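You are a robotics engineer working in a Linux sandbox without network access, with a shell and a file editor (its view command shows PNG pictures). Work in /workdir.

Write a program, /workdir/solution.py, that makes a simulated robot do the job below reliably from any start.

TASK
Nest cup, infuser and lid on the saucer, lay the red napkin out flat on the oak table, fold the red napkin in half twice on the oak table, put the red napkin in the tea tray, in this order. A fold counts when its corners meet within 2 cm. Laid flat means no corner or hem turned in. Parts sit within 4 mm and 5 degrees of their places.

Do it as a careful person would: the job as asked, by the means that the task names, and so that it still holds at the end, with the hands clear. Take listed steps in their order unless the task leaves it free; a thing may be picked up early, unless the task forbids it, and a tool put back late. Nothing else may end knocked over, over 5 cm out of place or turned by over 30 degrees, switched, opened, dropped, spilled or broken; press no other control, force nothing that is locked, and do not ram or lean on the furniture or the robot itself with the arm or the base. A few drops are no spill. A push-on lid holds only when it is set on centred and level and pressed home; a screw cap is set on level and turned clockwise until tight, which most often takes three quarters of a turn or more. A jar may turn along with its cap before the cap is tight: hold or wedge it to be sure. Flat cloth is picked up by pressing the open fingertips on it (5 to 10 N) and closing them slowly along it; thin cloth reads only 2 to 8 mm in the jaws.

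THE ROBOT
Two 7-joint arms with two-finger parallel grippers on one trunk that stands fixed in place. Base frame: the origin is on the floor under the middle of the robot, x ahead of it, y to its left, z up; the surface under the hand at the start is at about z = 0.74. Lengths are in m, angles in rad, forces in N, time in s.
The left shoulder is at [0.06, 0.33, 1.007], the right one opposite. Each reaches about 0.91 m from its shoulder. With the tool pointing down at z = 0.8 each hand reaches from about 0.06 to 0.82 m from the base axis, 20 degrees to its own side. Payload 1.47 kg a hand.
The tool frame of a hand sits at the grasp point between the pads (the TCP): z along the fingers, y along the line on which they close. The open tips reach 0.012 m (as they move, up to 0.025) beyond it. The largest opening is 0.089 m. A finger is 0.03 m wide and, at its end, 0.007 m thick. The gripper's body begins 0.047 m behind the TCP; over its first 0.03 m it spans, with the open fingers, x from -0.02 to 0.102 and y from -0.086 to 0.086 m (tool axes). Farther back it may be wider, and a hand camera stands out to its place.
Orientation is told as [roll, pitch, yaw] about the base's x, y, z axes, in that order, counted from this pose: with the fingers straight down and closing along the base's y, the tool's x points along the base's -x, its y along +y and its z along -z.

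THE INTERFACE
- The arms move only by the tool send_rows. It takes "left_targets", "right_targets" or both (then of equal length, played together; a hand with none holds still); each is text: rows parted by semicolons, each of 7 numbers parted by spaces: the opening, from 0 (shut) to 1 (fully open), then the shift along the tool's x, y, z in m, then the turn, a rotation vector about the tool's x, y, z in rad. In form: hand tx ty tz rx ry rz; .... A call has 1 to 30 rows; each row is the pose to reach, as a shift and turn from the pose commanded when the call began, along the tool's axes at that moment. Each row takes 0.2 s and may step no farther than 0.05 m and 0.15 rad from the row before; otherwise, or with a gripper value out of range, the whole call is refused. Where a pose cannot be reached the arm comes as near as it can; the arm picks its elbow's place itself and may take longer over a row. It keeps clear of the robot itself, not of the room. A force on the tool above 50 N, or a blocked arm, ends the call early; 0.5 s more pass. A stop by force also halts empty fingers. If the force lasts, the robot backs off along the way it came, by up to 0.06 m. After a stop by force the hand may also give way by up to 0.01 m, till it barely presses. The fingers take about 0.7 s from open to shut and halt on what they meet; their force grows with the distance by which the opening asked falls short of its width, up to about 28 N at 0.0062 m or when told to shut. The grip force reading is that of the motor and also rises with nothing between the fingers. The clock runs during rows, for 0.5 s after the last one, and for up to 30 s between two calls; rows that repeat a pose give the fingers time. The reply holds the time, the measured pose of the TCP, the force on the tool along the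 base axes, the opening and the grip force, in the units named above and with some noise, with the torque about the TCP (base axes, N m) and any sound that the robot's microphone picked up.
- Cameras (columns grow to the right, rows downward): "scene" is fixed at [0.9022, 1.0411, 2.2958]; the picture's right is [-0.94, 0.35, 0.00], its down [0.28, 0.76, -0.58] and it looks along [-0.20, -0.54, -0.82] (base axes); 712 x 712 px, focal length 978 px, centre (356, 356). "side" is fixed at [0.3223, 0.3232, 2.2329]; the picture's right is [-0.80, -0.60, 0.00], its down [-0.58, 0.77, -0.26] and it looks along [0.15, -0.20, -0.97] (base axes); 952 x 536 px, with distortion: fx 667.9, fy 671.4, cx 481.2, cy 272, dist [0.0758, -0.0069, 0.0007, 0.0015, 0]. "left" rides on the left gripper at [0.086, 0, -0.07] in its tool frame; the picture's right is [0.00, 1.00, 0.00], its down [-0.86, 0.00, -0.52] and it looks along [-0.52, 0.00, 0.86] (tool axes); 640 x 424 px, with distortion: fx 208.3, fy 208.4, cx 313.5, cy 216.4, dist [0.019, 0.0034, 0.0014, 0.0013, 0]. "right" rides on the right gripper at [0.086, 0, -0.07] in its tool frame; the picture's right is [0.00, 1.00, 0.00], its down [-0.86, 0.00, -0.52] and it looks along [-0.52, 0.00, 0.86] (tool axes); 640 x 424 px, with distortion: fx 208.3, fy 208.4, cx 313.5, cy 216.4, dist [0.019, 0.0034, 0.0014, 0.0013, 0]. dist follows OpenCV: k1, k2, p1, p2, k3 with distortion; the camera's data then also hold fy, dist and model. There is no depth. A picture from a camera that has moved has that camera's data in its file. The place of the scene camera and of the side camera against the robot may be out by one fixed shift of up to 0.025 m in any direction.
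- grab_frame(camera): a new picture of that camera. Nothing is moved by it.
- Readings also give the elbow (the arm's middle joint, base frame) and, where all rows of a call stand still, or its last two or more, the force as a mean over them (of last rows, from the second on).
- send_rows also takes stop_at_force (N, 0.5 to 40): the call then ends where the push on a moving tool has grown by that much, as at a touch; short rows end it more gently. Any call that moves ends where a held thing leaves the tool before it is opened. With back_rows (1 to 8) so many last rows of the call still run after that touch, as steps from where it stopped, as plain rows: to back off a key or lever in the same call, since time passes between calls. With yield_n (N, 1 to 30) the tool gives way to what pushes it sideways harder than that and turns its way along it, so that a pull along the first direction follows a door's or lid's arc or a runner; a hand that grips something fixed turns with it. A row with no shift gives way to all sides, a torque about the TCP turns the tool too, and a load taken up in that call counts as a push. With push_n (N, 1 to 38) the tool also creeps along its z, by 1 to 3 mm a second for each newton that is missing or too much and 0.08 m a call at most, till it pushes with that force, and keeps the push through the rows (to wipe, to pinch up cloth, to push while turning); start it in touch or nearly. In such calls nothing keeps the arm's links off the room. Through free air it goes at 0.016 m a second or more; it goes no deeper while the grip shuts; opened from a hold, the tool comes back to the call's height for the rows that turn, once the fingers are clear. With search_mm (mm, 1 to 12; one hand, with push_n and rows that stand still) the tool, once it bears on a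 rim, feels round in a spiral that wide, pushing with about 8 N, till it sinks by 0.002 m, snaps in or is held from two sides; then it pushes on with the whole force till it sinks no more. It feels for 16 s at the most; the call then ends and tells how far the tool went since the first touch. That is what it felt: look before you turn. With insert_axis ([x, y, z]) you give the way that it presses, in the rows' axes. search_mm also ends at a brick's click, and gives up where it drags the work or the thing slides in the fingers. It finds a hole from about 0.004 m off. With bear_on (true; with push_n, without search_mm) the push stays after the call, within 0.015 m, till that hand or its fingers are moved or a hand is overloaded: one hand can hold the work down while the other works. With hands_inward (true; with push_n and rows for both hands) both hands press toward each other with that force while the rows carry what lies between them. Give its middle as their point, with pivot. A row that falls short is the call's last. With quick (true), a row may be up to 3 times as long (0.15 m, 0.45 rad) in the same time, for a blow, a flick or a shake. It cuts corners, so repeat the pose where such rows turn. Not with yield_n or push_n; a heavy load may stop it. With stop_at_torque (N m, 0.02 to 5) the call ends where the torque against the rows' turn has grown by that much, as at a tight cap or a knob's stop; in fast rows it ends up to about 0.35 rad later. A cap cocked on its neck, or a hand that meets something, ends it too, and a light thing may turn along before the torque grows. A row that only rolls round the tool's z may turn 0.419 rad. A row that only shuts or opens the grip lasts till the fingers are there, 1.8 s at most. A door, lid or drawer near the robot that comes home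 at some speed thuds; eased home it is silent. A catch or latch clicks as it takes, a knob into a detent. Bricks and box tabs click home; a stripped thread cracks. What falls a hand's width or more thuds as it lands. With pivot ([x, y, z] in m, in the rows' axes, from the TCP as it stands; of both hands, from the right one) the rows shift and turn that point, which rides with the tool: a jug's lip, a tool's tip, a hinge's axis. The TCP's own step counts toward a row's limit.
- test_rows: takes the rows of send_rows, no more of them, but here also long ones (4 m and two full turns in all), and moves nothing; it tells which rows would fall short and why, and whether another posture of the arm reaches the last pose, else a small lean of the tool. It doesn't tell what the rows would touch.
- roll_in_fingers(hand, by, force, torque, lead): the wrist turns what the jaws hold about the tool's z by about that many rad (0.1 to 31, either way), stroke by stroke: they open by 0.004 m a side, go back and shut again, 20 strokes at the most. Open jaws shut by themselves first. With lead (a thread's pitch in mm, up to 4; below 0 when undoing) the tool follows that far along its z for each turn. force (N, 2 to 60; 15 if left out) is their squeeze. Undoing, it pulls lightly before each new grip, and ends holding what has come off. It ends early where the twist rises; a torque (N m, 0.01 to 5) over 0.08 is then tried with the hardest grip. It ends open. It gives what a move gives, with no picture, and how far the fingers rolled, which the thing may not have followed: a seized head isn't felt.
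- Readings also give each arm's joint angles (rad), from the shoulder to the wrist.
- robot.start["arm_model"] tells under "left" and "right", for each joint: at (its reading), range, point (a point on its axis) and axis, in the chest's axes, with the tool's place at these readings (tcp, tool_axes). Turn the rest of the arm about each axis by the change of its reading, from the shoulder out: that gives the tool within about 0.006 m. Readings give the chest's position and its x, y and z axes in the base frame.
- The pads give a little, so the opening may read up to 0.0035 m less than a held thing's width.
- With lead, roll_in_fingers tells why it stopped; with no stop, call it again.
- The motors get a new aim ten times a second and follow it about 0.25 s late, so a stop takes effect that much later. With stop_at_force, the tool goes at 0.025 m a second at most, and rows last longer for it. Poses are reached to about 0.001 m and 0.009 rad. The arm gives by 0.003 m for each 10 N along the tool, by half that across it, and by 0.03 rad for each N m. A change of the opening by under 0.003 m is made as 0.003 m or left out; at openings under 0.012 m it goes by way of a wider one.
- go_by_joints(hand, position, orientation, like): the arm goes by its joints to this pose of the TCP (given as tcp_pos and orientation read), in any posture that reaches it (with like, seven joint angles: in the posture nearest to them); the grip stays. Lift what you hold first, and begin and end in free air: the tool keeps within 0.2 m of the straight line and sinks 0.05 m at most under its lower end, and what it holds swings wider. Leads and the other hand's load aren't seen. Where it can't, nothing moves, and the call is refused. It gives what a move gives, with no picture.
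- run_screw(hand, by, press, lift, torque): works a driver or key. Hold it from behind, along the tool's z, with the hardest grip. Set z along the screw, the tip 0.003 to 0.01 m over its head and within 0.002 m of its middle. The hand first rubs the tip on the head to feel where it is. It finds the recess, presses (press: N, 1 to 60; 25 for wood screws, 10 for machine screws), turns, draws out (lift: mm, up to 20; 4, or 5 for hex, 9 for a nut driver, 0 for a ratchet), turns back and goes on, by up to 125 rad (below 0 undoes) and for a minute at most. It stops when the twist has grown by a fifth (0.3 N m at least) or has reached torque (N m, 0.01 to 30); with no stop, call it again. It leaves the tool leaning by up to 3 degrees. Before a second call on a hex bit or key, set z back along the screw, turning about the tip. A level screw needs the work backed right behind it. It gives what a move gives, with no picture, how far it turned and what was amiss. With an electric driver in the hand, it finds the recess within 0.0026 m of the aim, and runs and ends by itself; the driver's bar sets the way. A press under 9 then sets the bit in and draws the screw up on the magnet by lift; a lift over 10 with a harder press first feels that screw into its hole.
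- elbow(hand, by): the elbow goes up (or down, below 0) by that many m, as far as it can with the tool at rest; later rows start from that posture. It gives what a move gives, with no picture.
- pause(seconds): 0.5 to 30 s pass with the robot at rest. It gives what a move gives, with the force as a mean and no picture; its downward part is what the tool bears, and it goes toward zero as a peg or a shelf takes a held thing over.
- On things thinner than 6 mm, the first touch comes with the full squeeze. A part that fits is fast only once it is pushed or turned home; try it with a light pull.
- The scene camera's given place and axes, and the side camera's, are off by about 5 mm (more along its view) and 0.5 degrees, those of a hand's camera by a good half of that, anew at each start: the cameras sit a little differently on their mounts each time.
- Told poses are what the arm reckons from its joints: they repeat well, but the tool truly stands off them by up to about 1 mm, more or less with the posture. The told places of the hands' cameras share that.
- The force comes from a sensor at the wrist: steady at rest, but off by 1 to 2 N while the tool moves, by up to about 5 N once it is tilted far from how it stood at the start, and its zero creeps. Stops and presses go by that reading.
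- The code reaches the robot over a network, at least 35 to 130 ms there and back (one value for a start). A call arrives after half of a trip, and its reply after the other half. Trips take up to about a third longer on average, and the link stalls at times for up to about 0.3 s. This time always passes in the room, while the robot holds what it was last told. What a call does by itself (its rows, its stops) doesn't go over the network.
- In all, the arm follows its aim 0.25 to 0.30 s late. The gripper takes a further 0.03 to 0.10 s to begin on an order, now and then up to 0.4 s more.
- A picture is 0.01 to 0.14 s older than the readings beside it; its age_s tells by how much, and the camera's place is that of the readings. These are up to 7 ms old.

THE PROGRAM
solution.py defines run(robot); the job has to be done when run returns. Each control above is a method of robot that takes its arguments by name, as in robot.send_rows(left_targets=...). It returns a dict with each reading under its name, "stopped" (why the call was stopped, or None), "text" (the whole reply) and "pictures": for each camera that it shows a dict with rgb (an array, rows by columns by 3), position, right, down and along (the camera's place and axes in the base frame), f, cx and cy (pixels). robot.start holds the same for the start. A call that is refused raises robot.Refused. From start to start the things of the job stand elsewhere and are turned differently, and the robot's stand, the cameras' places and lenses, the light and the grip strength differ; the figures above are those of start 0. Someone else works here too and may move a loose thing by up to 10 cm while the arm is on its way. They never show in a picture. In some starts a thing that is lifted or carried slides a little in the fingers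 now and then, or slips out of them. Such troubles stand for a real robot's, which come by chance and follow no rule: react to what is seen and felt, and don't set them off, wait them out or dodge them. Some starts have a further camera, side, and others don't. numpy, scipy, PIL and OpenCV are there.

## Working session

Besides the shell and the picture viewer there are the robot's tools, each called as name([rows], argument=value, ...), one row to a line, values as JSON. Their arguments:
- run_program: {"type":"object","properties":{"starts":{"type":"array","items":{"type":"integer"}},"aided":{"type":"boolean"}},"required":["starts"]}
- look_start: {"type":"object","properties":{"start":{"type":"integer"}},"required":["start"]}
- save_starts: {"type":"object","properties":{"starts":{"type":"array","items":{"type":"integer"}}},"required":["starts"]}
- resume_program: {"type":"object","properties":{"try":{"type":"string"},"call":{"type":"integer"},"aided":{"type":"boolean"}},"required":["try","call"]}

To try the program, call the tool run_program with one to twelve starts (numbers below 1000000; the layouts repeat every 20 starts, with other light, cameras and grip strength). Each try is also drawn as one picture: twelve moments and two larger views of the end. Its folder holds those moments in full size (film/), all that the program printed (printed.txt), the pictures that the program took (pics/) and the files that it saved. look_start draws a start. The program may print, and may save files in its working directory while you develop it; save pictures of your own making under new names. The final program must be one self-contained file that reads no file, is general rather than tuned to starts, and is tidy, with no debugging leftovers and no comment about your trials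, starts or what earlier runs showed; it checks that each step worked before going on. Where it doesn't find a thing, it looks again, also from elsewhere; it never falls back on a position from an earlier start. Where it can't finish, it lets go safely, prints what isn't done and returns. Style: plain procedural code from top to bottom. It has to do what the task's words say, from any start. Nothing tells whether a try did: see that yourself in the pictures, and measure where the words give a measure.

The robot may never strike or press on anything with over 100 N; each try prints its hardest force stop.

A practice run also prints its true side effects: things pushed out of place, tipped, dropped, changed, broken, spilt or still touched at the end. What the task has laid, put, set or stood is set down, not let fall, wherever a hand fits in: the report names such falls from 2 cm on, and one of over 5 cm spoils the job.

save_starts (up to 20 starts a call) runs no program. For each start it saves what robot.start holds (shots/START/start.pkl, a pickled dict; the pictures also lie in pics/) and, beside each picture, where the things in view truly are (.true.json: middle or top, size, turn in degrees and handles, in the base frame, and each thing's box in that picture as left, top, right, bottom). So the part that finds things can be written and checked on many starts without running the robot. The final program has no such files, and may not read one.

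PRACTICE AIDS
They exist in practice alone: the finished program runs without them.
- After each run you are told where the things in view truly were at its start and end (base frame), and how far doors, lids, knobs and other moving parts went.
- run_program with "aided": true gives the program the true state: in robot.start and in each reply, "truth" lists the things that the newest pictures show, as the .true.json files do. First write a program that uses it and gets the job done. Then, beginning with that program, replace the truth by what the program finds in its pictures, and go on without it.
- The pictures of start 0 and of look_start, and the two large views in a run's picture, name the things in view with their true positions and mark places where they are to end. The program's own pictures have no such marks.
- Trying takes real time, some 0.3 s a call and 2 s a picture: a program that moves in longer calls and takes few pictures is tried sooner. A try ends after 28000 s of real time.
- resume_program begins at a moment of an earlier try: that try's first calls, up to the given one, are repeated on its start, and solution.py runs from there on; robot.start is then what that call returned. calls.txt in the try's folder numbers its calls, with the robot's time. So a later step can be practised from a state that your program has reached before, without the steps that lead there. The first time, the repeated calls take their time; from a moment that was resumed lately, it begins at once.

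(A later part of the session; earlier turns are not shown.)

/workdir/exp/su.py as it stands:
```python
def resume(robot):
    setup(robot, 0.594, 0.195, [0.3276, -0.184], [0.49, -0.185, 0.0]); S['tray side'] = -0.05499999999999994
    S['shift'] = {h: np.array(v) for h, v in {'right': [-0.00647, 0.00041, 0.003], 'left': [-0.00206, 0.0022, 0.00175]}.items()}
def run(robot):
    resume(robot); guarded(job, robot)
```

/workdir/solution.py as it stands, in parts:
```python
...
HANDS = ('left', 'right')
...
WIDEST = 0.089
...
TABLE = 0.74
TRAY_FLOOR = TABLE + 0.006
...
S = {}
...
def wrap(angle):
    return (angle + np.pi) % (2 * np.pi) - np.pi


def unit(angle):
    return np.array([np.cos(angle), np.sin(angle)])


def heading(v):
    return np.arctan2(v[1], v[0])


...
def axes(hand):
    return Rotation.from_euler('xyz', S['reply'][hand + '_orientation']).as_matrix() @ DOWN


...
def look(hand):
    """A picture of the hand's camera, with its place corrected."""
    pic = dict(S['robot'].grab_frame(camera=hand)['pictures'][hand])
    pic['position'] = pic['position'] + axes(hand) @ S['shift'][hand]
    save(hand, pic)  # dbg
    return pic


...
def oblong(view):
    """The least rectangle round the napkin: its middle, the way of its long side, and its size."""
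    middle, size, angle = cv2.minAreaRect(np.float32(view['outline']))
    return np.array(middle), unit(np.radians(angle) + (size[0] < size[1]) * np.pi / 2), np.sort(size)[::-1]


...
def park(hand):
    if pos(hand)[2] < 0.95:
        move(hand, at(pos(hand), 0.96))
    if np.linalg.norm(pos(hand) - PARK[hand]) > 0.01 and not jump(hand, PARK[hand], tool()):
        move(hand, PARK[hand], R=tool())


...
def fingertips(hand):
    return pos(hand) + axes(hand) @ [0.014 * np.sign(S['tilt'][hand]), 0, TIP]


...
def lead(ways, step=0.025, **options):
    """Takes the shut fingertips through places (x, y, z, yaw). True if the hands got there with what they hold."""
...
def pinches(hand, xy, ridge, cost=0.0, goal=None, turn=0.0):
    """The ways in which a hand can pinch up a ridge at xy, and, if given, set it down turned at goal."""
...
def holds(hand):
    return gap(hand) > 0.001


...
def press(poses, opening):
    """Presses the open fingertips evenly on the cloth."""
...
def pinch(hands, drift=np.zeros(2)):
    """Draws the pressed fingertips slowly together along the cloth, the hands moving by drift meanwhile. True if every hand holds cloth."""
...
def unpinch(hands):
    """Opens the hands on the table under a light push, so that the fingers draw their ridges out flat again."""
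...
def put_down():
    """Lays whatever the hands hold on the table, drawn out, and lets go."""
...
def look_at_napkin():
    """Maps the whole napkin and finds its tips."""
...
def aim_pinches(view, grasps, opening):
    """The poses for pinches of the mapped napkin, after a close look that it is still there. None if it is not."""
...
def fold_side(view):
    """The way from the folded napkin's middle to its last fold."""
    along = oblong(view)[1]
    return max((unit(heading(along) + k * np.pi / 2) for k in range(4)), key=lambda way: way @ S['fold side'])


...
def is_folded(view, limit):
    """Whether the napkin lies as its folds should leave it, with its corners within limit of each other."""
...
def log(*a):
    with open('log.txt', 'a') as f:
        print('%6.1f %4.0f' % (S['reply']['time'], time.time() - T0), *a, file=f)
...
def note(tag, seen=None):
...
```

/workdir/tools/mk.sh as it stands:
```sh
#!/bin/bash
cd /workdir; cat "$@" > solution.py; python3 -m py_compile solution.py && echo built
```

```bash
cd /workdir && cat src/35_see_cloth.py src/50_survey.py src/25_survey.py; ls runs/200_start31 | head -80; nproc
```

```text
# ---------------------------------------------------------------- seeing the napkin

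RES = 0.001
PERIOD = 0.0298
SLIVER = 0.0035
TRUE_CORNER = 0.8


def disc(radius):
    n = 2 * int(round(radius / RES)) + 1
    return cv2.getStructuringElement(cv2.MORPH_ELLIPSE, (n, n))


def local_mean(values, where, width):
    small = lambda image: cv2.GaussianBlur(cv2.resize(np.float32(image), None, fx=0.125, fy=0.125, interpolation=cv2.INTER_AREA), (0, 0), width / RES / 8)
    mean = (small(values * where) + 1e-4 * np.median(values[where])) / (small(where) + 1e-4)
    return cv2.resize(mean, values.shape[::-1])


def map_cloth(pic, middle, reach):
    """A map of the table round middle with the napkin's outline, or None if the napkin is not there."""
    n = int(2 * reach / RES) // 8 * 8
    corner, z = np.asarray(middle[:2]) - reach, ground(middle) + 0.001
    free = np.zeros(pic['rgb'].shape[:2], np.uint8)
    free[2:int(pic['cy']) + 28, 2:-2] = 1
    seen = topview(pic, corner, (n, n), RES, z, free) > 0
    top = cv2.GaussianBlur(topview(pic, corner, (n, n), RES, z).astype(np.float32), (0, 0), 1) + 8
    redness, yellowness = np.log(top[..., 0] / top[..., 1]), np.log(top[..., 1] / top[..., 2])
    table = seen & (corner[1] + RES * np.arange(n) < S['edge'] + 0.004)
    if table.sum() < 5000:
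        return None
    dye = redness - yellowness
    plain, strongest = np.percentile(dye[table], [10, 99.7])
    red = cv2.morphologyEx(np.uint8(table & (dye > plain + np.clip(0.65 * (strongest - plain), 0.42, 0.65))), cv2.MORPH_OPEN, disc(0.002))
    count, label, stats, _ = cv2.connectedComponentsWithStats(cv2.dilate(red, disc(0.02)))
    if red.sum() < 300:
        return None
    red &= label == 1 + stats[1:, cv2.CC_STAT_AREA].argmax()
    away = cv2.distanceTransform(1 - red, cv2.DIST_L2, 3) * RES
    core = cv2.morphologyEx(red, cv2.MORPH_CLOSE, disc(0.012)) > 0
    ring, pale = table & (away > 0.038) & (away < 0.085), core & (away > 0.003)
    if ring.sum() < 300 or pale.sum() < 100:
        return None
    low, high = local_mean(yellowness, pale, 0.05), local_mean(yellowness, ring, 0.03)
    cover = np.maximum((high - yellowness) / np.maximum(high - low, 0.08), dye - local_mean(dye, ring, 0.03))
    tray = tray_room(corner + RES * np.moveaxis(np.mgrid[:n, :n], 0, -1)) < -0.008
    if min((tray & ring).sum(), (tray & core).sum()) > 300:
        dark, bright = (np.median(top[tray & part, 0]) for part in (ring, core))
        cover[tray] = (top[tray, 0] - dark) / (bright - dark)
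    cover *= table * (away < 0.044)
    mask = cv2.morphologyEx(np.uint8((cover > 0.5) | (cv2.erode(np.uint8(core), disc(0.003)) > 0)), cv2.MORPH_OPEN, disc(0.002))
    outline = max(cv2.findContours(mask, cv2.RETR_EXTERNAL, cv2.CHAIN_APPROX_NONE)[0], key=cv2.contourArea)
    mask = cv2.drawContours(mask * 0, [outline], 0, 1, -1)
    outline = corner + RES * outline[:, 0, ::-1]
    if np.sum(outline[:, 0] * np.roll(outline[:, 1], -1) - outline[:, 1] * np.roll(outline[:, 0], -1)) < 0:
        outline = outline[::-1]
    return {'corner': corner, 'mask': np.float32(mask), 'seen': np.float32(seen), 'outline': outline, 'red': np.clip(redness, -1, 1.5),
            'area': mask.sum() * RES ** 2, 'middle': corner + RES * np.argwhere(mask).mean(0),
            'whole': bool(seen[cv2.dilate(mask, disc(0.006)) > 0].all()), 'top': top}


def sample(view, layer, pts):
    ij = np.float32((pts - view['corner']) / RES).reshape(-1, pts.shape[-2], 2)
    return cv2.remap(view[layer], ij[..., 1], ij[..., 0], cv2.INTER_LINEAR).reshape(pts.shape[:-1])


def corner_likeness(view, places, hems):
    """How like each of the four kinds of corner the checks are, for corners at these places with these hems."""
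    steps = np.arange(0.0015, 0.046, 0.003)
    u, v = (g.ravel() for g in np.meshgrid(steps, steps))
    weight = np.exp(-(u + v) / 0.05)
    stripe = lambda t: np.tanh(2 * np.sin(2 * np.pi * (t - SLIVER) / PERIOD))
    patterns = np.array([(a * stripe(u) + 1.6) * (b * stripe(v) + 1.6) for a, b in ((1, 1), (1, -1), (-1, -1), (-1, 1))])
    patterns -= np.average(patterns, 1, weight)[:, None]
    patterns *= weight / np.sqrt((patterns ** 2) @ weight)[:, None]
    red = sample(view, 'red', places[:, None] + np.c_[u, v] @ hems)
    red -= np.average(red, 1, weight)[:, None]
    return red @ patterns.T / np.sqrt((red ** 2) @ weight + 1e-3)[:, None]


def grid(reach, step):
    return np.stack(np.meshgrid(*[np.arange(-reach, reach + step / 2, step)] * 2), -1).reshape(-1, 2)


def fit_corner(view, tip, inward):
    """Fits a corner of the napkin, hems and checks, near a tip of the outline: place, way in, kind and match."""
    rim = np.arange(0.004, 0.036, 0.004)
    inner = np.array([np.r_[rim, rim * 0 + 0.0035], np.r_[rim * 0 + 0.0035, rim]])
    outer = np.array([np.r_[rim - 0.004, rim * 0 - 0.004, -0.003], np.r_[rim * 0 - 0.004, rim - 0.004, -0.003]])
    places = tip + grid(0.0075, 0.0015)
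    best = {'match': -1}
    for way in heading(inward) + np.radians(np.arange(-24, 25, 4)):
        hems = np.array([unit(way - np.pi / 4), unit(way + np.pi / 4)])
        inside, outside = (sample(view, 'mask', places[:, None] + band.T @ hems).mean(1) for band in (inner, outer))
        match = corner_likeness(view, places, hems) * np.clip(inside - outside, 0, 1)[:, None]
        i, kind = np.unravel_index(match.argmax(), match.shape)
        if match[i, kind] > best['match']:
            best = {'at': places[i], 'in': unit(way), 'kind': int(kind), 'match': float(match[i, kind])}
    return best


def outermost(view, way):
    return view['outline'][(view['outline'] @ way).argmax()]


def top_corner(view, outward):
    """The corner of the topmost layer that points this way, told by its checks: its place, its hems and its likeness."""
    tip = outermost(view, outward)
    way = weave(view, tip - 0.05 * outward)
    way += np.pi / 2 * round(wrap(heading(-outward) - np.pi / 4 - way) / (np.pi / 2))
    fits = []
    for turn in way + np.radians(np.arange(-6, 7, 3)):
        hems = np.array([unit(turn), unit(turn + np.pi / 2)])
        places = tip + (grid(0.018, 0.001) + 0.006) @ hems
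        places = places[sample(view, 'mask', (places + 0.003 * hems.sum(0))[None])[0] > 0.5]
        fits += [(place, hems, alike) for place, alike in zip(places, corner_likeness(view, places, hems).max(1))]
    return max(fits, key=lambda fit: fit[2] + 5 * fit[0] @ outward)


def weave(view, xy):
    """The direction of the checks round a place, up to quarter turns."""
    steps = np.arange(-0.021, 0.022, 0.002)
    pts = xy + np.stack(np.meshgrid(steps, steps, indexing='ij'), -1)
    gx, gy = np.gradient(sample(view, 'red', pts))
    slope = (gx + 1j * gy) * cv2.erode(sample(view, 'mask', pts), np.ones((5, 5)))
    return np.angle((slope ** 4 / (np.abs(slope) ** 2 + 1e-6)).sum()) / 4


def find_tips(view):
    """The tips of the outline. A tip's match is high where it is a true corner that lies flat."""
    outline = view['outline']
    length = np.r_[0, np.cumsum(np.linalg.norm(np.diff(outline, axis=0, append=outline[:1]), axis=1))]
    along = np.arange(0, length[-1], 0.002)
    pts = np.stack([np.interp(along, length[:-1], outline[:, k], period=length[-1]) for k in (0, 1)], -1)
    ahead, behind = (sum(np.roll(pts, -side * k, 0) - pts for k in range(4, 16)) for side in (1, -1))
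    angle = (heading(behind.T) - heading(ahead.T)) % (2 * np.pi)
    tips = []
    for i in np.argsort(angle):
        if angle[i] > 2.4 or len(tips) > 11:
            break
        near = np.arange(i - 8, i + 9) % len(pts)
        if angle[i] <= angle[near].min() and sample(view, 'seen', pts[i] + 0.006 * unit(np.arange(6)).T).min() > 0.5:
            inward = unit(heading(ahead[i]) + angle[i] / 2)
            tip = fit_corner(view, pts[i], inward)
            if tip['match'] < TRUE_CORNER:
                tip.update({'at': pts[i], 'in': inward})
            if all(np.linalg.norm(tip['at'] - other['at']) > 0.012 for other in tips):
                tips.append(dict(tip, angle=angle[i], weave=weave(view, pts[i] + 0.03 * inward)))
    return tips


def oblong(view):
    """The least rectangle round the napkin: its middle, the way of its long side, and its size."""
    middle, size, angle = cv2.minAreaRect(np.float32(view['outline']))
    return np.array(middle), unit(np.radians(angle) + (size[0] < size[1]) * np.pi / 2), np.sort(size)[::-1]


def shift_between(view, close, xy):
    """How far a close map shows the checks round xy from where an earlier map has them, and how alike the maps are (0 to 1)."""
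    patch = xy + grid(0.05, 0.0025)
    patch = patch[(sample(view, 'mask', patch) > 0.5) & (sample(close, 'seen', patch) > 0.5)]
    shifts = grid(0.009, 0.001)
    if len(patch) < 100:
        return np.zeros(2), 0.0
    likeness = np.nan_to_num(np.corrcoef(sample(view, 'red', patch), sample(close, 'red', patch + shifts[:, None]))[0, 1:])
    shift = shifts[likeness.argmax()] * (likeness.max() > 0.6)
    around = xy + grid(0.18, 0.004)
    around = around[sample(close, 'seen', around + shift) > 0.5]
    before, now = sample(view, 'mask', around), sample(close, 'mask', around + shift)
    log('   shift', shift * 1000, 'likeness %.2f overlap %.2f' % (likeness.max(), np.minimum(before, now).sum() / np.maximum(before, now).sum()))  # dbg
    return shift, min(likeness.max() + 0.25, np.minimum(before, now).sum() / np.maximum(before, now).sum())
# ---------------------------------------------------------------- looking round

PARK = {'left': np.array([0.42, 0.46, 1.10]), 'right': np.array([0.45, -0.36, 1.10])}
TRAY_VIEWS = [(0.58, -0.25, 1.10), (0.60, -0.08, 1.06), (0.60, -0.42, 1.06), (0.45, -0.25, 1.06)]


def go(hand, p, R):
    """Goes to a pose through free air, by the joints if it is far or turned much."""
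    turn = Rotation.from_matrix(axes(hand).T @ R).magnitude()
    if (turn > 0.8 or np.linalg.norm(p - pos(hand)) > 0.25) and min(p[2], pos(hand)[2]) > 0.9 and jump(hand, p, R):
        return True
    return move(hand, p, R=R)


def park(hand):
    if pos(hand)[2] < 0.95:
        move(hand, at(pos(hand), 0.96))
    if np.linalg.norm(pos(hand) - PARK[hand]) > 0.01 and not jump(hand, PARK[hand], tool()):
        move(hand, PARK[hand], R=tool())


def calibrate(hand, poses):
    """Measures where the hand's camera truly sits, from its own fingertips in front of the light table."""
    brightest = 0
    for p, R in poses:
        go(hand, p, R)
        pic = look(hand)
        brightest = np.maximum(brightest, pic['rgb'])
        shift = camera_shift(dict(pic, rgb=brightest), pos(hand), axes(hand))
        log('shift', hand, shift)  # dbg
        if shift is not None:
            S['shift'][hand] = shift
            return


def locate_tray():
    """Looks from one place after another where the tray stands. True if it shows."""
    for view in TRAY_VIEWS:
        go('right', np.array(view), tool())
        middle, angle, score = find_tray(look('right'))
        if score > 0.5:
            S['tray'], S['tray way'] = middle, unit(angle)
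            log('tray', middle, np.degrees(angle), score)  # dbg
            return True
    return False


def survey():
    """Finds the tray and the table's left edge, and measures how the hands' cameras sit."""
    grip(HANDS, 1.0)
    if pos('right')[1] < -0.4:
        move('right', PARK['right'])
    park('left')
    calibrate('right', [(np.array([x, y, 0.98]), tool(np.pi / 2)) for x, y in ((0.58, 0.02), (0.62, 0.04), (0.55, 0.0))])
    if not locate_tray():
        raise Failed('the tea tray is not found')
    for x, y in ((0.60, 0.36), (0.62, 0.48), (0.58, 0.28)):
        go('left', np.array([x, y, 1.08]), tool())
        S['edge'] = find_left_edge(look('left'))
        if S['edge']:
            break
    else:
        raise Failed("the table's edge is not found")
    calibrate('left', [(np.array([x, S['edge'] - dy, 0.91]), tool()) for x, dy in ((0.52, 0.2), (0.6, 0.19), (0.55, 0.23))])
    park('left')
    log('edge', S['edge'])  # dbg

# ---------------------------------------------------------------- seeing the table and the tray

def find_tray(pic):
    """The tray, a dark rectangle on the light table: its middle, its long direction and how well it shows."""
    res, corner = 0.005, np.array([0.10, -0.85])
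    top = topview(pic, corner, (190, 250), res, TRAY_FLOOR + 0.01)[..., 0].astype(np.float32)
    seen = cv2.erode(np.uint8(top > 0), np.ones((7, 7)))
    light = cv2.GaussianBlur(np.log(top + 10), (0, 0), 1.2)
    rise = [cv2.Sobel(light, cv2.CV_32F, *order) / 8 * seen for order in ((0, 1), (1, 0))]
    i, j = np.mgrid[-56:57, -56:57] * res
    best = (0.0, None, 0.0)
    for angle in np.radians(np.arange(0, 180, 1.5)):
        score = 0
        for way, (length, width) in ((unit(angle), TRAY_SIZE), (unit(angle + np.pi / 2), TRAY_SIZE[::-1])):
            u, v = i * way[0] + j * way[1], j * way[0] - i * way[1]
            k = np.sign(u) * np.exp(-0.5 * ((np.abs(u) - length / 2) / 0.004) ** 2) * (np.abs(v) < width / 2 - 0.015)
            slope = np.tanh((rise[0] * way[0] + rise[1] * way[1]) / 0.12)
            score = score + cv2.filter2D(np.float32(slope), -1, np.float32(k / np.abs(k).sum() / 2))
        if score.max() > best[0]:
            best = (score.max(), corner + res * np.array(np.unravel_index(score.argmax(), score.shape)), angle)
    return best[1], best[2], best[0]


def find_left_edge(pic):
    """y of the table's left edge: the first change of colour that runs all along the table. None if there is none."""
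    res, corner = 0.002, np.array([0.42, 0.24])
    top = cv2.GaussianBlur(topview(pic, corner, (180, 230), res, TABLE).astype(np.float32), (0, 0), 1)
    change = np.abs(top[:, 4:] - top[:, :-4]).sum(-1) / (top[:, :-4].sum(-1) + 30)
    line = np.percentile(change, 40, axis=0)
    if line.max() < 0.10:
        return None
    first = np.argmax(line > 0.10)
    return corner[1] + res * (first + line[first:first + 4].argmax() + 2)


def tray_room(xy):
    """How far places are outside the tray's rim."""
    over = np.abs((np.asarray(xy)[..., :2] - S['tray']) @ np.array([S['tray way'], S['tray way'][::-1] * [-1, 1]]).T) - TRAY_SIZE / 2
    return np.linalg.norm(np.maximum(over, 0), axis=-1) + np.minimum(over.max(-1), 0)


def ground(xy):
    return TRAY_FLOOR if tray_room(xy) < 0 else TABLE
c01.jpg
c02.jpg
c03.jpg
calls.txt
film
film.png
log.txt
pics
printed.txt
shots.txt
solution.py
v01.jpg
v02.jpg
v03.jpg
v04.jpg
v05.jpg
v06.jpg
v07.jpg
v08.jpg
v09.jpg
v10.jpg
v11.jpg
v12.jpg
v13.jpg
v14.jpg
view01.pkl
view02.pkl
view03.pkl
view04.pkl
view05.pkl
view06.pkl
view07.pkl
view08.pkl
view09.pkl
view10.pkl
view11.pkl
view12.pkl
view13.pkl
view14.pkl
2
```

```bash
cd /workdir && cat tools/at.py; python tools/at.py 200_start31:340:390; cat runs/200_start23/printed.txt | tail -5
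```

```text
# at.py RUNDIR t0 t1 -> list of hand pictures taken in that time
import sys,glob,cv2,numpy as np
def pics(d,t0,t1):
    fs=sorted(f for f in glob.glob(d+'/pics/*.png') if f.endswith(('left.png','right.png')) and not f.split('/')[-1].startswith('000'))
    sh=[l.split() for l in open(d+'/shots.txt')]
    import json
    calls=open(d+'/calls.txt').read().splitlines()
    out=[]
    for f,s in zip(fs[len(fs)-len(sh):],sh):
        if t0<=float(s[2])<=t1: out.append((f,s))
    return out,len(fs),len(sh)
if __name__=='__main__':
    rows=[]
    for a in sys.argv[1:]:
        r,t0,t1=a.split(':'); d=glob.glob('/workdir/runs/%s*'%r)[0]
        o,n,m=pics(d,float(t0),float(t1))
        if n!=m: print('count',n,m)
        ims=[]
        for f,s in o:
            im=cv2.imread(f)[60:330,170:460].copy(); cv2.putText(im,'%s %s %s'%(r[-7:],s[1],s[2]),(3,14),0,0.45,(255,255,255),1); ims.append(im)
        rows.append(np.hstack(ims))
    W=max(r.shape[1] for r in rows)
    cv2.imwrite('/workdir/view/m.png',np.vstack([np.pad(r,((0,0),(0,W-r.shape[1]),(0,0))) for r in rows]))
Stopped: time. Not done: lay the napkin flat; fold it twice; put it in the tray.
```

View /workdir/view/m.png

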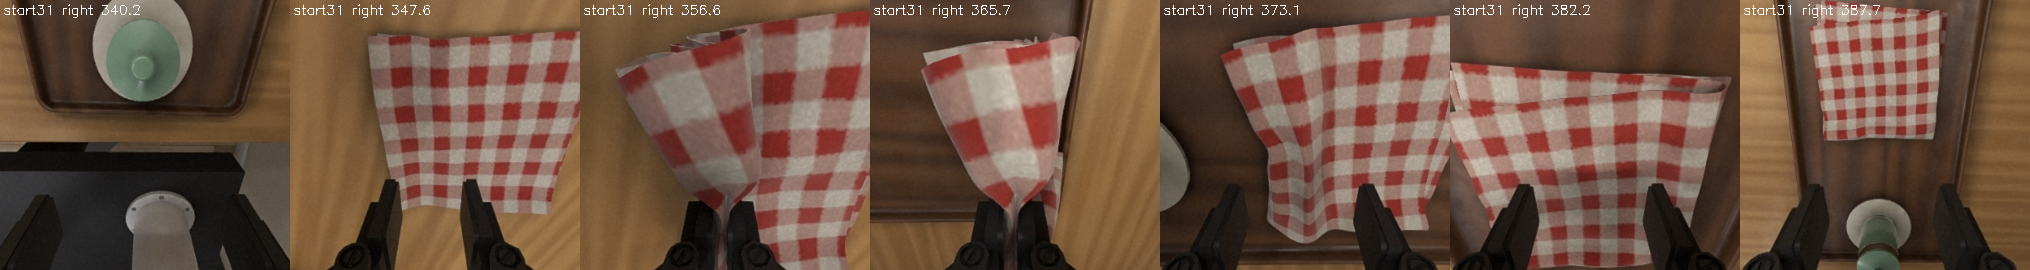

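```bash
cd /workdir && for d in $(grep -l "RES carry" runs/*/log.txt | sort -t/ -k2 -n | tail -14); do echo == $d; grep -A12 "RES carry" $d | grep -E "RES|carry|pinched" | cut -c1-150 | head -8; done
```

```text
== runs/172_start16/log.txt
 281.5  100 RES carry a [86 75 77 90] s [78 80 86 78] z [1 1 4 1] max 15 tip [-61  18] 0.0224 0.0224
 296.8  148 RES pinch a [70 62 55 69] s [77 77 76 77] z [2 1 5 3] max 15 tip [-24  -2] 0.0143 0.0224
 302.7  176 RES hang a [220 183 238 228] s [132  36 134 132] z [55  9 75 58] max 130 tip [216  54] 0.014 0.0224
 309.2  204 RES down a [111 199 108 117] s [136  66 134 136] z [1 1 7 2] max 113 tip [31 53] 0.014 0.0224
 317.3  231 RES end a [102 188  99 110] s [134  65 137 136] z [1 1 5 2] max 115 tip [-13  53] 0.0884 0.0224
 321.7  236 RES packet? [0.2087 0.1815] fill 0.716 [  6.   8.  11. 106. 111. 115.] [0.95, 0.91, 0.49, 0.39, 0.63]
== runs/173_start16/log.txt
 281.5    5 RES carry a [86 75 77 90] s [78 80 86 78] z [1 1 4 1] max 15 tip [-61  17] 0.0224 0.0224
 298.6   58 RES pinch a [62 55 45 63] s [78 77 81 78] z [2 1 5 3] max 18 tip [-58  -1] 0.0039 0.0224
 305.0   86 RES hang a [219 204 230 220] s [130 126 128 132] z [22 23 41 27] max 32 tip [215  53] 0.0039 0.0224
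 311.4  112 RES down a [130 118 123 134] s [129 126 136 134] z [2 1 4 2] max 18 tip [31 53] 0.0039 0.0224
 319.2  141 RES end a [166 155 182 179] s [130 128 133 137] z [1 1 2 1] max 28 tip [73 53] 0.0868 0.0224
 323.7  146 RES packet? [0.1743 0.1531] fill 0.931 [ 5. 12. 14. 16. 26. 28.] [0.95, 0.92, 0.79, 0.82]
== runs/174_start16/log.txt
 281.5    6 RES carry a [86 75 77 90] s [78 80 86 78] z [1 1 4 1] max 15 tip [-61  17] 0.0224 0.0224
 299.2   58 RES pinch a [64 54 48 64] s [76 78 78 76] z [1 1 5 2] max 17 tip [-42  -1] 0.0044 0.0224
 305.6   91 RES hang a [226 213 234 228] s [136 136 135 135] z [42 46 61 44] max 26 tip [215  53] 0.0044 0.0224
 312.1  126 RES down a [104  92  99 105] s [136 135 135 134] z [2 1 3 2] max 13 tip [30 54] 0.0044 0.0224
 325.1  178 RES end a [110  99 115 112] s [139 138 137 138] z [1 1 4 2] max 16 tip [32 54] 0.0889 0.0224
 329.5  183 RES packet? [0.1747 0.1353] fill 0.880 [ 2.  4.  6. 11. 13. 16.] [0.83, 0.85, 0.76, 0.61]
== runs/175_start16/log.txt
 281.5    5 RES carry a [86 75 77 90] s [78 80 86 78] z [1 1 4 1] max 15 tip [-61  17] 0.0224 0.0224
 294.6   47 RES pinch a [100  89  88 104] s [77 78 81 77] z [1 1 4 1] max 17 tip [-43   0] 0.0029 0.0224
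 301.0   74 RES hang a [199 183 236 229] s [121 111  95 109] z [14 19 26  8] max 56 tip [221  53] 0.0029 0.0224
 307.3  115 RES down a [162 147 165 177] s [141 147 106 116] z [1 1 5 1] max 45 tip [21 53] 0.0029 0.0224
 313.9  140 RES end a [164 148 165 178] s [140 148 107 115] z [1 1 5 1] max 44 tip [-7 54] 0.0564 0.0224
 318.3  147 RES packet? [0.1987 0.1775] fill 0.832 [15. 18. 28. 33. 44. 44.] [0.82, 0.69, 0.33, 0.28]
== runs/176_start16/log.txt
 281.5    6 RES carry a [86 75 77 90] s [78 80 86 78] z [1 1 4 1] max 15 tip [-61  17] 0.0224 0.0224
 294.8   49 RES pinch a [83 73 63 86] s [69 71 72 66] z [1 1 5 1] max 24 tip [-68   0] 0.0029 0.0224
 301.1   82 RES hang a [202 193 232 222] s [121 115 115 118] z [10 11 28  8] max 42 tip [221  53] 0.0029 0.0224
 307.5  114 RES down a [173 163 161 178] s [129 131 114 119] z [1 1 6 1] max 20 tip [22 53] 0.0029 0.0224
 314.1  135 RES end a [175 164 163 180] s [129 132 114 118] z [1 1 6 1] max 21 tip [-6 53] 0.0564 0.0224
 318.5  140 RES packet? [0.1855 0.1737] fill 0.869 [12. 12. 18. 19. 20. 21.] [0.85, 0.71, 0.54, 0.27, 0.49]
== runs/177_start16/log.txt
 281.5    7 RES carry a [86 75 77 90] s [78 80 86 78] z [1 1 4 1] max 15 tip [-61  17] 0.0224 0.0224
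 298.9   74    pinched [0.0052]
 298.9   75 RES pinch a [68 58 54 72] s [75 77 77 74] z [1 1 5 1] max 18 tip [-51  -1] 0.0052 0.0224
 303.7  101 RES hang a [187 182 207 197] s [139 142 132 137] z [13 23 33 15] max 29 tip [191  54] 0.0052 0.0224
 310.1  133 RES down a [141 123 124 140] s [137 145 138 137] z [1 1 6 2] max 20 tip [21 54] 0.0052 0.0224
 318.7  176 RES end a [142 124 126 141] s [137 146 140 138] z [1 1 5 1] max 21 tip [20 53] 0.084 0.0224
 324.0  183 RES packet? [0.1792 0.1681] fill 0.907 [ 1.  8. 17. 17. 20. 21.] [0.94, 0.47, 0.62, 0.41, 0.42]
== runs/178_start16/log.txt
 281.5    6 RES carry a [86 75 77 90] s [78 80 86 78] z [1 1 4 1] max 15 tip [-61  17] 0.0224 0.0224
 297.1   59    pinched [0.0039]
 297.1   61 RES pinch a [71 61 57 74] s [74 75 72 73] z [1 1 5 1] max 17 tip [-50   0] 0.0039 0.0224
 301.9   96 RES hang a [196 185 205 196] s [129 127 125 126] z [12 15 31 12] max 26 tip [191  52] 0.0039 0.0224
 308.1  129 RES down a [144 134 128 145] s [129 129 129 128] z [2 1 5 3] max 17 tip [21 53] 0.0039 0.0224
 316.9  165 RES end a [124 114  99 124] s [125 125 129 124] z [2 1 4 3] max 25 tip [-2 53] 0.0707 0.0224
 322.0  171 RES packet? [0.1745 0.1707] fill 0.925 [ 1. 10. 10. 15. 25. 25.] [0.95, 0.5, 0.61, 0.72]
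== runs/179_start16/log.txt
 281.5    5 RES carry a [86 75 77 90] s [78 80 86 78] z [1 1 4 1] max 15 tip [-61  17] 0.0224 0.0224
 302.4   78    pinched [0.0068]
 302.4   79 RES pinch a [71 61 57 75] s [73 74 76 72] z [1 1 4 1] max 18 tip [-50   0] 0.0068 0.0224
 307.3  107 RES hang a [197 190 209 198] s [136 140 133 135] z [15 20 35 15] max 24 tip [191  54] 0.0068 0.0224
 313.6  131 RES down a [135 125 127 145] s [136 138 135 131] z [1 1 4 1] max 21 tip [21 54] 0.0073 0.0224
 324.6  160 RES end a [137 126 129 147] s [137 140 137 133] z [1 1 4 1] max 21 tip [20 53] 0.0796 0.0224
 328.8  166 RES packet? [0.1777 0.1762] fill 0.891 [ 5.  9. 10. 11. 18. 21.] [0.68, 0.59, 0.89, 0.54]
== runs/180_start3/log.txt
 357.5  894 RES carry a [81 73 80 84] s [81 84 82 78] z [1 1 8 2] max 13 tip [-35  19] 0.0225 0.0221
 357.5  894    carry right [0.1045 0.9945] [0.4786 0.0043] 0.17 -1.2706248822978814 0 -1.975687526411571
 378.1  956    pinched [0.004]
 378.1  957 RES pinch a [56 48 51 58] s [76 81 66 60] z [1 1 7 4] max 24 tip [ 17 199] 0.0225 0.004
 387.7 1015 RES hang a [170 165 180 173] s [80 81 68 61] z [36 31 47 36] max 26 tip [-449  -92] 0.0225 0.004
 394.0 1050 RES down a [75 69 88 91] s [88 88 75 67] z [ 7  7 14  8] max 30 tip [-449  -92] 0.0225 0.004
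 405.2 1085 RES end a [80 67 97 97] s [88 91 73 67] z [ 7  7 13  7] max 38 tip [-449  -92] 0.0225 0.0796
== runs/180_start5/log.txt
 395.4 1028 RES carry a [86 75 82 86] s [83 85 81 81] z [1 1 6 2] max 11 tip [-33  20] 0.0221 0.0221
 395.4 1028    carry right [0.3584 0.9336] [ 0.4966 -0.2886] 0.2 -1.2732345471395636 0 -2.2348772493690383
 412.9 1075    pinched [0.0054]
 412.9 1075 RES pinch a [62 54 52 62] s [84 86 74 82] z [1 1 5 2] max 14 tip [ 22 347] 0.0221 0.0054
 424.1 1141 RES hang a [201 173 215 206] s [71 80 66 65] z [37 43 60 41] max 47 tip [-677 -326] 0.0221 0.0048
 430.1 1175 RES down a [ 94 101  92 102] s [89 75 67 80] z [11  7 28 21] max 28 tip [-677 -326] 0.0221 0.0051
 440.8 1216 RES end a [104 109 102 113] s [87 75 78 78] z [ 7  7 10  7] max 12 tip [-677 -326] 0.0221 0.0796
== runs/184_start4/log.txt
 369.5  195 RES carry a [79 84 76 91] s [85 85 82 67] z [1 2 3 8] max 23 tip [-60  26] 0.0219 0.0216
 369.5  195    carry right [-0.9511 -0.309 ] [ 0.4114 -0.2352] 0.09 -1.2220248555650255 0 -0.03461220587089153
 385.6  235    pinched [0.0044]
 385.6  236 RES pinch a [ 91  96  86 101] s [85 85 80 68] z [1 3 3 8] max 21 tip [ 10 352] 0.0219 0.0044
 393.9  274 RES hang a [173 178 180 184] s [77 84 83 74] z [ 7 10 29 14] max 24 tip [223 658] 0.0219 0.0044
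 399.3  299 RES down a [ 99 100  86 100] s [90 90 85 75] z [ 7  9  9 15] max 18 tip [223 658] 0.0219 0.0044
 410.7  330 RES end a [94 95 85 95] s [90 91 87 77] z [ 7  9  9 14] max 16 tip [223 658] 0.0219 0.0789
== runs/188_start34/log.txt
 600.9 1450 RES carry a [91 51 77 80] s [69 60 84 80] z [ 1  1 15 11] max 42 tip [-50  19] 0.022 0.0224
 600.9 1450    carry right [-0.9426  0.3338] [ 0.4286 -0.1949] 0.12 -1.2687370006906378 0 -0.6423985302431525
 618.2 1482    pinched [0.0108]
 618.2 1483 RES pinch a [94 50 77 80] s [76 62 86 86] z [ 1  1 13  8] max 46 tip [  7 345] 0.022 0.0108
 626.8 1514 RES hang a [195 179 215 211] s [65 61 69 61] z [ 7 16 33  7] max 40 tip [-213  619] 0.022 0.0108
 632.6 1537 RES down a [113  95  81 106] s [78 58 96 84] z [7 6 9 7] max 40 tip [-213  619] 0.022 0.0108
 644.9 1568 RES end a [173 155 141 166] s [80 59 98 85] z [7 6 8 7] max 41 tip [-213  619] 0.022 0.0619
== runs/199_start16/log.txt
 296.6  213 RES carry a [85 75 80 87] s [83 84 82 80] z [1 1 4 2] max 12 tip [-31 204] 0.0229 0.0889
 296.6  213    carry right [0.284  0.9588] [ 0.49  -0.105] 0.15 -1.4635170241963185 0 -1.966054955972539
 317.8  269    pinched [0.0039]
 317.8  270 RES pinch a [90 80 81 92] s [85 85 78 81] z [1 1 5 2] max 12 tip [-32 204] 0.0229 0.0039
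 327.7  324 RES hang a [181 161 192 184] s [70 74 68 68] z [ 7 10 25  8] max 36 tip [-526 -214] 0.0229 0.0039
 333.3  357 RES down a [115 107  95 112] s [63 72 62 62] z [ 9  7 14 10] max 20 tip [-526 -214] 0.0229 0.0039
 345.1  397 RES end a [173 165 154 172] s [68 75 73 68] z [13  9 17 14] max 20 tip [-526 -214] 0.0229 0.0616
 351.8  406 RES folded? 2 [0.1815 0.1758] fill 0.838 true [ 1. 11. 12. 14. 19. 20.]
== runs/200_start31/log.txt
 343.0  585 RES carry a [83 73 79 86] s [77 77 85 80] z [1 1 3 2] max 13 tip [ 19 358] 0.0222 0.0889
 343.0  585    carry right [-0.9997  0.0262] [ 0.495 -0.3  ] 0.1 -1.272297447330992 0 -0.32467881824381983
 356.6  630    pinched [0.0062]
 356.6  631 RES pinch a [87 76 79 89] s [82 81 86 84] z [1 1 3 2] max 14 tip [ 19 357] 0.0222 0.0062
 365.7  687 RES hang a [182 176 200 184] s [79 76 81 76] z [ 7  7 34  7] max 36 tip [-81 758] 0.0222 0.0059
 371.1  723 RES down a [105 100  79 109] s [83 80 89 75] z [ 8  7 10  8] max 34 tip [-81 758] 0.0222 0.0062
 382.2  758 RES end a [166 161 141 170] s [83 81 93 76] z [8 7 9 8] max 34 tip [-81 758] 0.0222 0.062
 387.7  766 RES folded? 2 [0.2196 0.1849] fill 0.746 true [ 5.  8. 10. 23. 27. 34.]
```

```bash
cd /workdir && cat tools/su.py; cat tools/b.sh; cat tools/r.sh; awk '$0 ~ /34[0-9]\.[0-9]/' runs/200_start31/calls.txt | cut -c1-160 | head -20; head -5 runs/200_start31/calls.txt | cut -c1-200
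```

```text
# su.py RUN : writes exp/su.py with the survey results of that run
import sys,re,numpy as np
d='/workdir/runs/'+sys.argv[1]
l=[x for x in open(d+'/log.txt') if ' lane ' in x][0].split('lane')[1]
v=[float(x) for x in re.findall(r'-?\d+\.?\d*',l)]
sh={}
for x in open(d+'/shots.txt'):
    x=x.split(); sh[x[1]]=[round(float(k),5) for k in x[3:6]]
open('/workdir/exp/su.py','w').write('''def resume(robot):
    setup(robot, %r, %r, %r, %r); S['tray side'] = %r
    S['shift'] = {h: np.array(v) for h, v in %r.items()}
def run(robot):
    resume(robot); guarded(job, robot)
''' % (v[2], round(v[0],4), v[3:5], v[5:8], v[1], sh))
#!/bin/bash
# build: all of src plus the given experiment files
cd /workdir; tools/mk.sh src/[0-9]*.py src/dbg.py "$@"
#!/bin/bash
# r.sh RUN : the RES lines of a run
grep -E "RES|stop:|strip\?|Error|FAILED" /workdir/runs/$1*/log.txt | sed -E 's/array//g; s/np.float64//g' | cut -c1-${2:-140}
220 340.2 s send_rows
221 340.3 s grab_frame
222 341.1 s send_rows
223 343.0 s go_by_joints
224 343.0 s grab_frame
225 345.7 s go_by_joints
226 347.6 s send_rows
227 347.7 s grab_frame
228 349.4 s send_rows
1 0.8 s send_rows
2 4.1 s go_by_joints
3 10.2 s go_by_joints
4 10.3 s grab_frame
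5 13.3 s go_by_joints
```

```bash
cd /workdir && python tools/su.py 200_start31 && cp exp/su.py exp/su31.py && cat exp/su31.py && cat > exp/c1.py <<'EOF'

LAY = [(-0.09, 0.2), (-0.09, 0.09), (-0.07, 0.06), (-0.05, 0.035), (-0.03, 0.01), (0, 0.005)]

def plan_carry(view):
    middle, fold = oblong(view)[0], fold_side(view)
    hems = unit(heading(fold) - np.pi / 2)
    outward, aside = {'4': (-fold, hems), '3': (hems, -fold), 'f': (fold, hems)}[P['side']]
    a, s = np.array([outward, aside]) @ (view['outline'] - middle).T
    spot = middle + (a[abs(s - P['off']) < 0.02].max() - P['in'] - P['g'] * WIDEST / 2) * outward + P['off'] * aside
    S['frame'] = middle, -fold, hems; note('carry')  # dbg
    free = S['tray way'] * np.sign((S['tray'] - S['stack']) @ S['tray way'])
    ways = []
    for hand in HANDS:
        for way in (free, -free):
            turn = wrap(heading(way) - heading(outward))
            centre = S['tray'] + 0.06 * free
            goal = centre + (0.083 - P['in'] - P['g'] * WIDEST) * way + P['off'] * unit(heading(aside) + turn)
            ways += [dict(grasp, hand=hand, way=way, goal=goal, turn=turn, outward=outward, centre=centre, fold=unit(heading(fold) + turn))
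                     for grasp in pinches(hand, spot, aside, 0.05 * abs(turn) + 0.5 * (hand == 'left'), goal, turn)]
    return min(ways, key=lambda way: way['cost'], default=None)


def carry_to_tray(view):
    grasp = plan_carry(view)
    hand, way, goal, yaw, outward = grasp['hand'], grasp['way'], grasp['goal'], grasp['yaw'] + grasp['turn'], grasp['outward']
    log('   carry', P, hand, way, goal, round(grasp['cost'], 2), grasp['yaw'], grasp['tilt'], grasp['turn'])  # dbg
    if hand == 'right':
        park('left')
    places = lambda steps: {hand: [(*(goal + ahead * way), TRAY_FLOOR + z, yaw) for ahead, z in steps]}
    aims = aim_pinches(view, {hand: grasp}, P['g'])
    press(aims, P['g'])
    look(hand)
    S['held'][hand]['flap'] = np.sign(outward @ axes(hand)[:2, 1]) * P.get('flap', 1)
    pinch([hand], -P['g'] * WIDEST / 2 * outward * P.get('drift', 1))
    note('pinch'); look(hand)  # dbg
    lifted = [(*(fingertips(hand)[:2] - 0.03 * outward), z, grasp['yaw']) for z in (TABLE + 0.1, TRAY_FLOOR + LAY[0][1])]
    if not (lead({hand: lifted}) and lead(places(LAY[:2]), hold=2) and holds(hand)):
        return put_down()
    S['frame'] = grasp['centre'], -grasp['fold'], unit(heading(grasp['fold']) - np.pi / 2); note('hang'); look(hand)  # dbg
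    lead(places(LAY[2:-2]), step=0.02)
    lead(places(LAY[-2:]), step=0.008)
    note('down'); look(hand)  # dbg
    unpinch([hand])
    note('end'); look(hand)  # dbg
    S['napkin'], S['fold side'] = grasp['centre'], grasp['fold']


def job(robot):
    S.update(folds=2, napkin=np.array([0.58, 0.14])); S['fold side'] = -unit(0.3)
    view = look_at_napkin()
    carry_to_tray(view)
    view = look_at_napkin()
    log('RES ok', is_folded(view, 0.016))
EOF
echo "P = {'side': '4', 'off': 0.03, 'in': 0.016, 'g': 0.9}" > exp/p.py; tools/b.sh exp/p.py exp/c1.py exp/su31.py; python -c "import ast;ast.parse(open('solution.py').read())"
```

```text
def resume(robot):
    setup(robot, 0.444, 0.1, [0.3341, -0.2977], [0.495, -0.3, 178.5]); S['tray side'] = -0.16402384964236658
    S['shift'] = {h: np.array(v) for h, v in {'right': [-0.00317, 0.002, 0.00246], 'left': [-0.00188, 0.00107, 0.00285]}.items()}
def run(robot):
    resume(robot); guarded(job, robot)
built
```

resume_program(try="200_start31", call=223, aided=true)

```text
start 31: the program ran to its end; ended at 388 s after 37 calls; force stops 0; side effects: none; picture: runs/201_start31/film.png
truly, at the start (base frame, m): green cup middle [0.474, -0.355, 0.783], turned 179.0 degrees; steel infuser middle [0.476, -0.245, 0.777], turned 179.0 degrees; green lid middle [0.575, -0.303, 0.761], turned 179.0 degrees; red napkin middle [0.557, 0.316, 0.759], its own corners [[0.583, 0.366, 0.741], [0.653, 0.298, 0.741], [0.577, 0.169, 0.741], [0.444, 0.367, 0.743]], 31% lying open; oak table top [0.624, -0.185, 0.74], turned 90.0 degrees; tea tray top [0.495, -0.301, 0.746], turned -1.0 degrees; tea tray middle [0.495, -0.301, 0.751], turned -1.0 degrees; saucer middle [0.337, -0.297, 0.752], turned 179.0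 degrees
truly, at the end (base frame, m): green cup middle [0.337, -0.297, 0.787], turned 179.0 degrees; steel infuser middle [0.336, -0.297, 0.804], turned 179.0 degrees; green lid middle [0.336, -0.297, 0.844], turned 178.0 degrees; red napkin middle [0.553, -0.29, 0.752], its own corners [[0.631, -0.216, 0.749], [0.643, -0.222, 0.747], [0.637, -0.223, 0.747], [0.613, -0.23, 0.746]], 25% lying open; oak table top [0.624, -0.185, 0.74], turned 90.0 degrees; tea tray top [0.495, -0.301, 0.746], turned -1.0 degrees; tea tray middle [0.495, -0.301, 0.751], turned -1.0 degrees; saucer middle [0.337, -0.297, 0.752], turned 179.0 degrees
```

```bash
cd /workdir; tools/r.sh 201; python tools/at.py 201_start31:340:400
```

```text
 346.4  759 RES carry a [73 84 86 80] s [74 74 77 82] z [1 1 2 3] max 13 tip [-55  15] 0.0222 0.0889
 364.4  823 RES pinch a [33 29 29 17] s [69 75 76 72] z [1 2 3 7] max 17 tip [  5 358] 0.0222 0.0047
 372.4  869 RES hang a [-76 -78 -77 -88] s [68 83 83 82] z [64 73 74 94] max 36 tip [-155  757] 0.0222 0.0039
 376.2  894 RES down a [28 21 21  3] s [68 82 83 82] z [ 7  8  9 11] max 29 tip [-155  757] 0.0222 0.0039
 383.6  937 RES end a [56 80 86 74] s [73 81 82 88] z [6 7 7 9] max 31 tip [-154  757] 0.0222 0.087
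 387.2  945 RES folded? 2 [0.2095 0.179 ] fill 0.754 true [ 6.  9. 14. 23. 25. 31.]
 387.2  945 RES ok False
```

View /workdir/view/m.png

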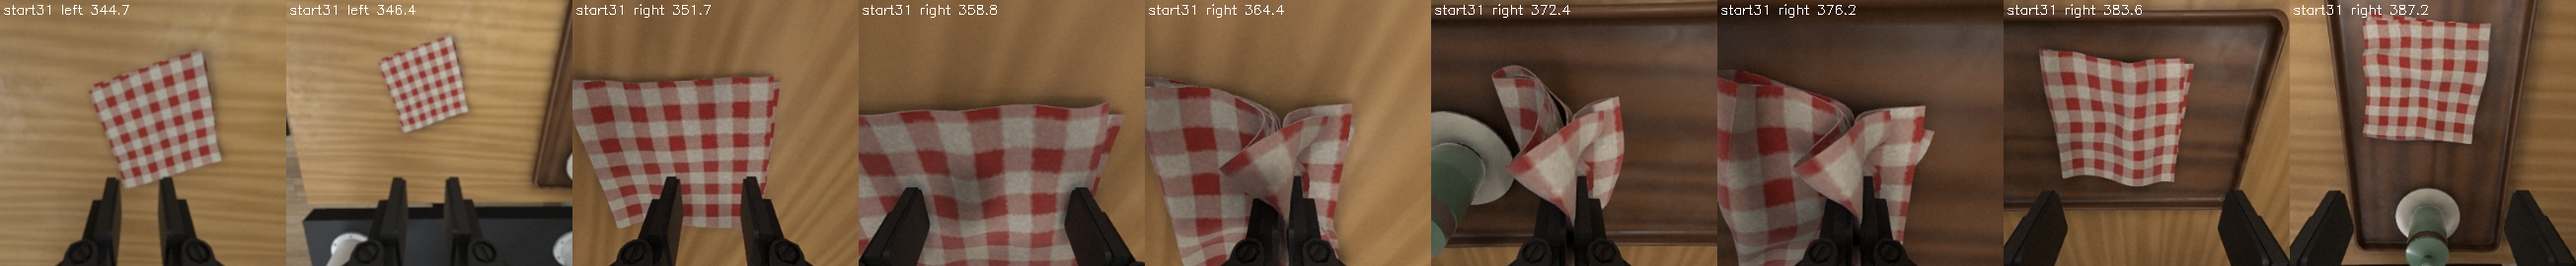

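```bash
cd /workdir && sed -i "s/(0.083 - P\['in'\] - P\['g'\] \* WIDEST) \* way/(0.083 - P['in'] - P['g'] * WIDEST * (1 + P.get('flap', 1)) \/ 2) * way/" exp/c1.py && echo "P = {'side': '4', 'off': 0.03, 'in': 0.014, 'g': 0.9, 'flap': -1, 'drift': -1}" > exp/p.py; tools/b.sh exp/p.py exp/c1.py exp/su31.py
```

```text
built
```

resume_program(try="200_start31", call=223, aided=true)

```text
start 31: the program ran to its end; ended at 389 s after 36 calls; force stops 0; side effects: none; picture: runs/202_start31/film.png
truly, at the start (base frame, m): green cup middle [0.474, -0.355, 0.783], turned 179.0 degrees; steel infuser middle [0.476, -0.245, 0.777], turned 179.0 degrees; green lid middle [0.575, -0.303, 0.761], turned 179.0 degrees; red napkin middle [0.557, 0.316, 0.759], its own corners [[0.583, 0.366, 0.741], [0.653, 0.298, 0.741], [0.577, 0.169, 0.741], [0.444, 0.367, 0.743]], 31% lying open; oak table top [0.624, -0.185, 0.74], turned 90.0 degrees; tea tray top [0.495, -0.301, 0.746], turned -1.0 degrees; tea tray middle [0.495, -0.301, 0.751], turned -1.0 degrees; saucer middle [0.337, -0.297, 0.752], turned 179.0 degrees
truly, at the end (base frame, m): green cup middle [0.337, -0.297, 0.787], turned 179.0 degrees; steel infuser middle [0.336, -0.297, 0.804], turned 179.0 degrees; green lid middle [0.335, -0.297, 0.844], turned 178.0 degrees; red napkin middle [0.547, -0.295, 0.751], its own corners [[0.627, -0.211, 0.747], [0.633, -0.217, 0.747], [0.59, -0.219, 0.747], [0.544, -0.221, 0.747]], 25% lying open; oak table top [0.624, -0.185, 0.74], turned 90.0 degrees; tea tray top [0.495, -0.301, 0.746], turned -1.0 degrees; tea tray middle [0.495, -0.301, 0.751], turned -1.0 degrees; saucer middle [0.337, -0.297, 0.752], turned 179.0 degrees
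```

```bash
cd /workdir; tools/r.sh 202; python tools/at.py 202_start31:350:400
```

```text
 346.6    8 RES carry a [73 83 86 79] s [75 75 78 83] z [1 1 2 3] max 13 tip [-56  17] 0.0222 0.0889
 363.7   56 RES pinch a [81 83 85 76] s [71 71 72 76] z [0 1 1 4] max 11 tip [  4 359] 0.0222 0.0043
 372.2   97 RES hang a [-22 -20  -5 -13] s [77 77 74 82] z [74 74 76 86] max 17 tip [-155  757] 0.0222 0.0043
 376.8  132 RES down a [55 58 87 79] s [79 80 78 83] z [8 6 6 7] max 32 tip [-155  757] 0.0222 0.0043
 384.4  175 RES end a [-13  33  76  70] s [80 83 87 92] z [7 7 7 7] max 89 tip [-155  757] 0.0222 0.087
 388.3  181 RES folded? 2 [0.2163 0.1797] fill 0.790 true [ 8. 38. 43. 46. 84. 89.]
 388.3  181 RES ok False
```

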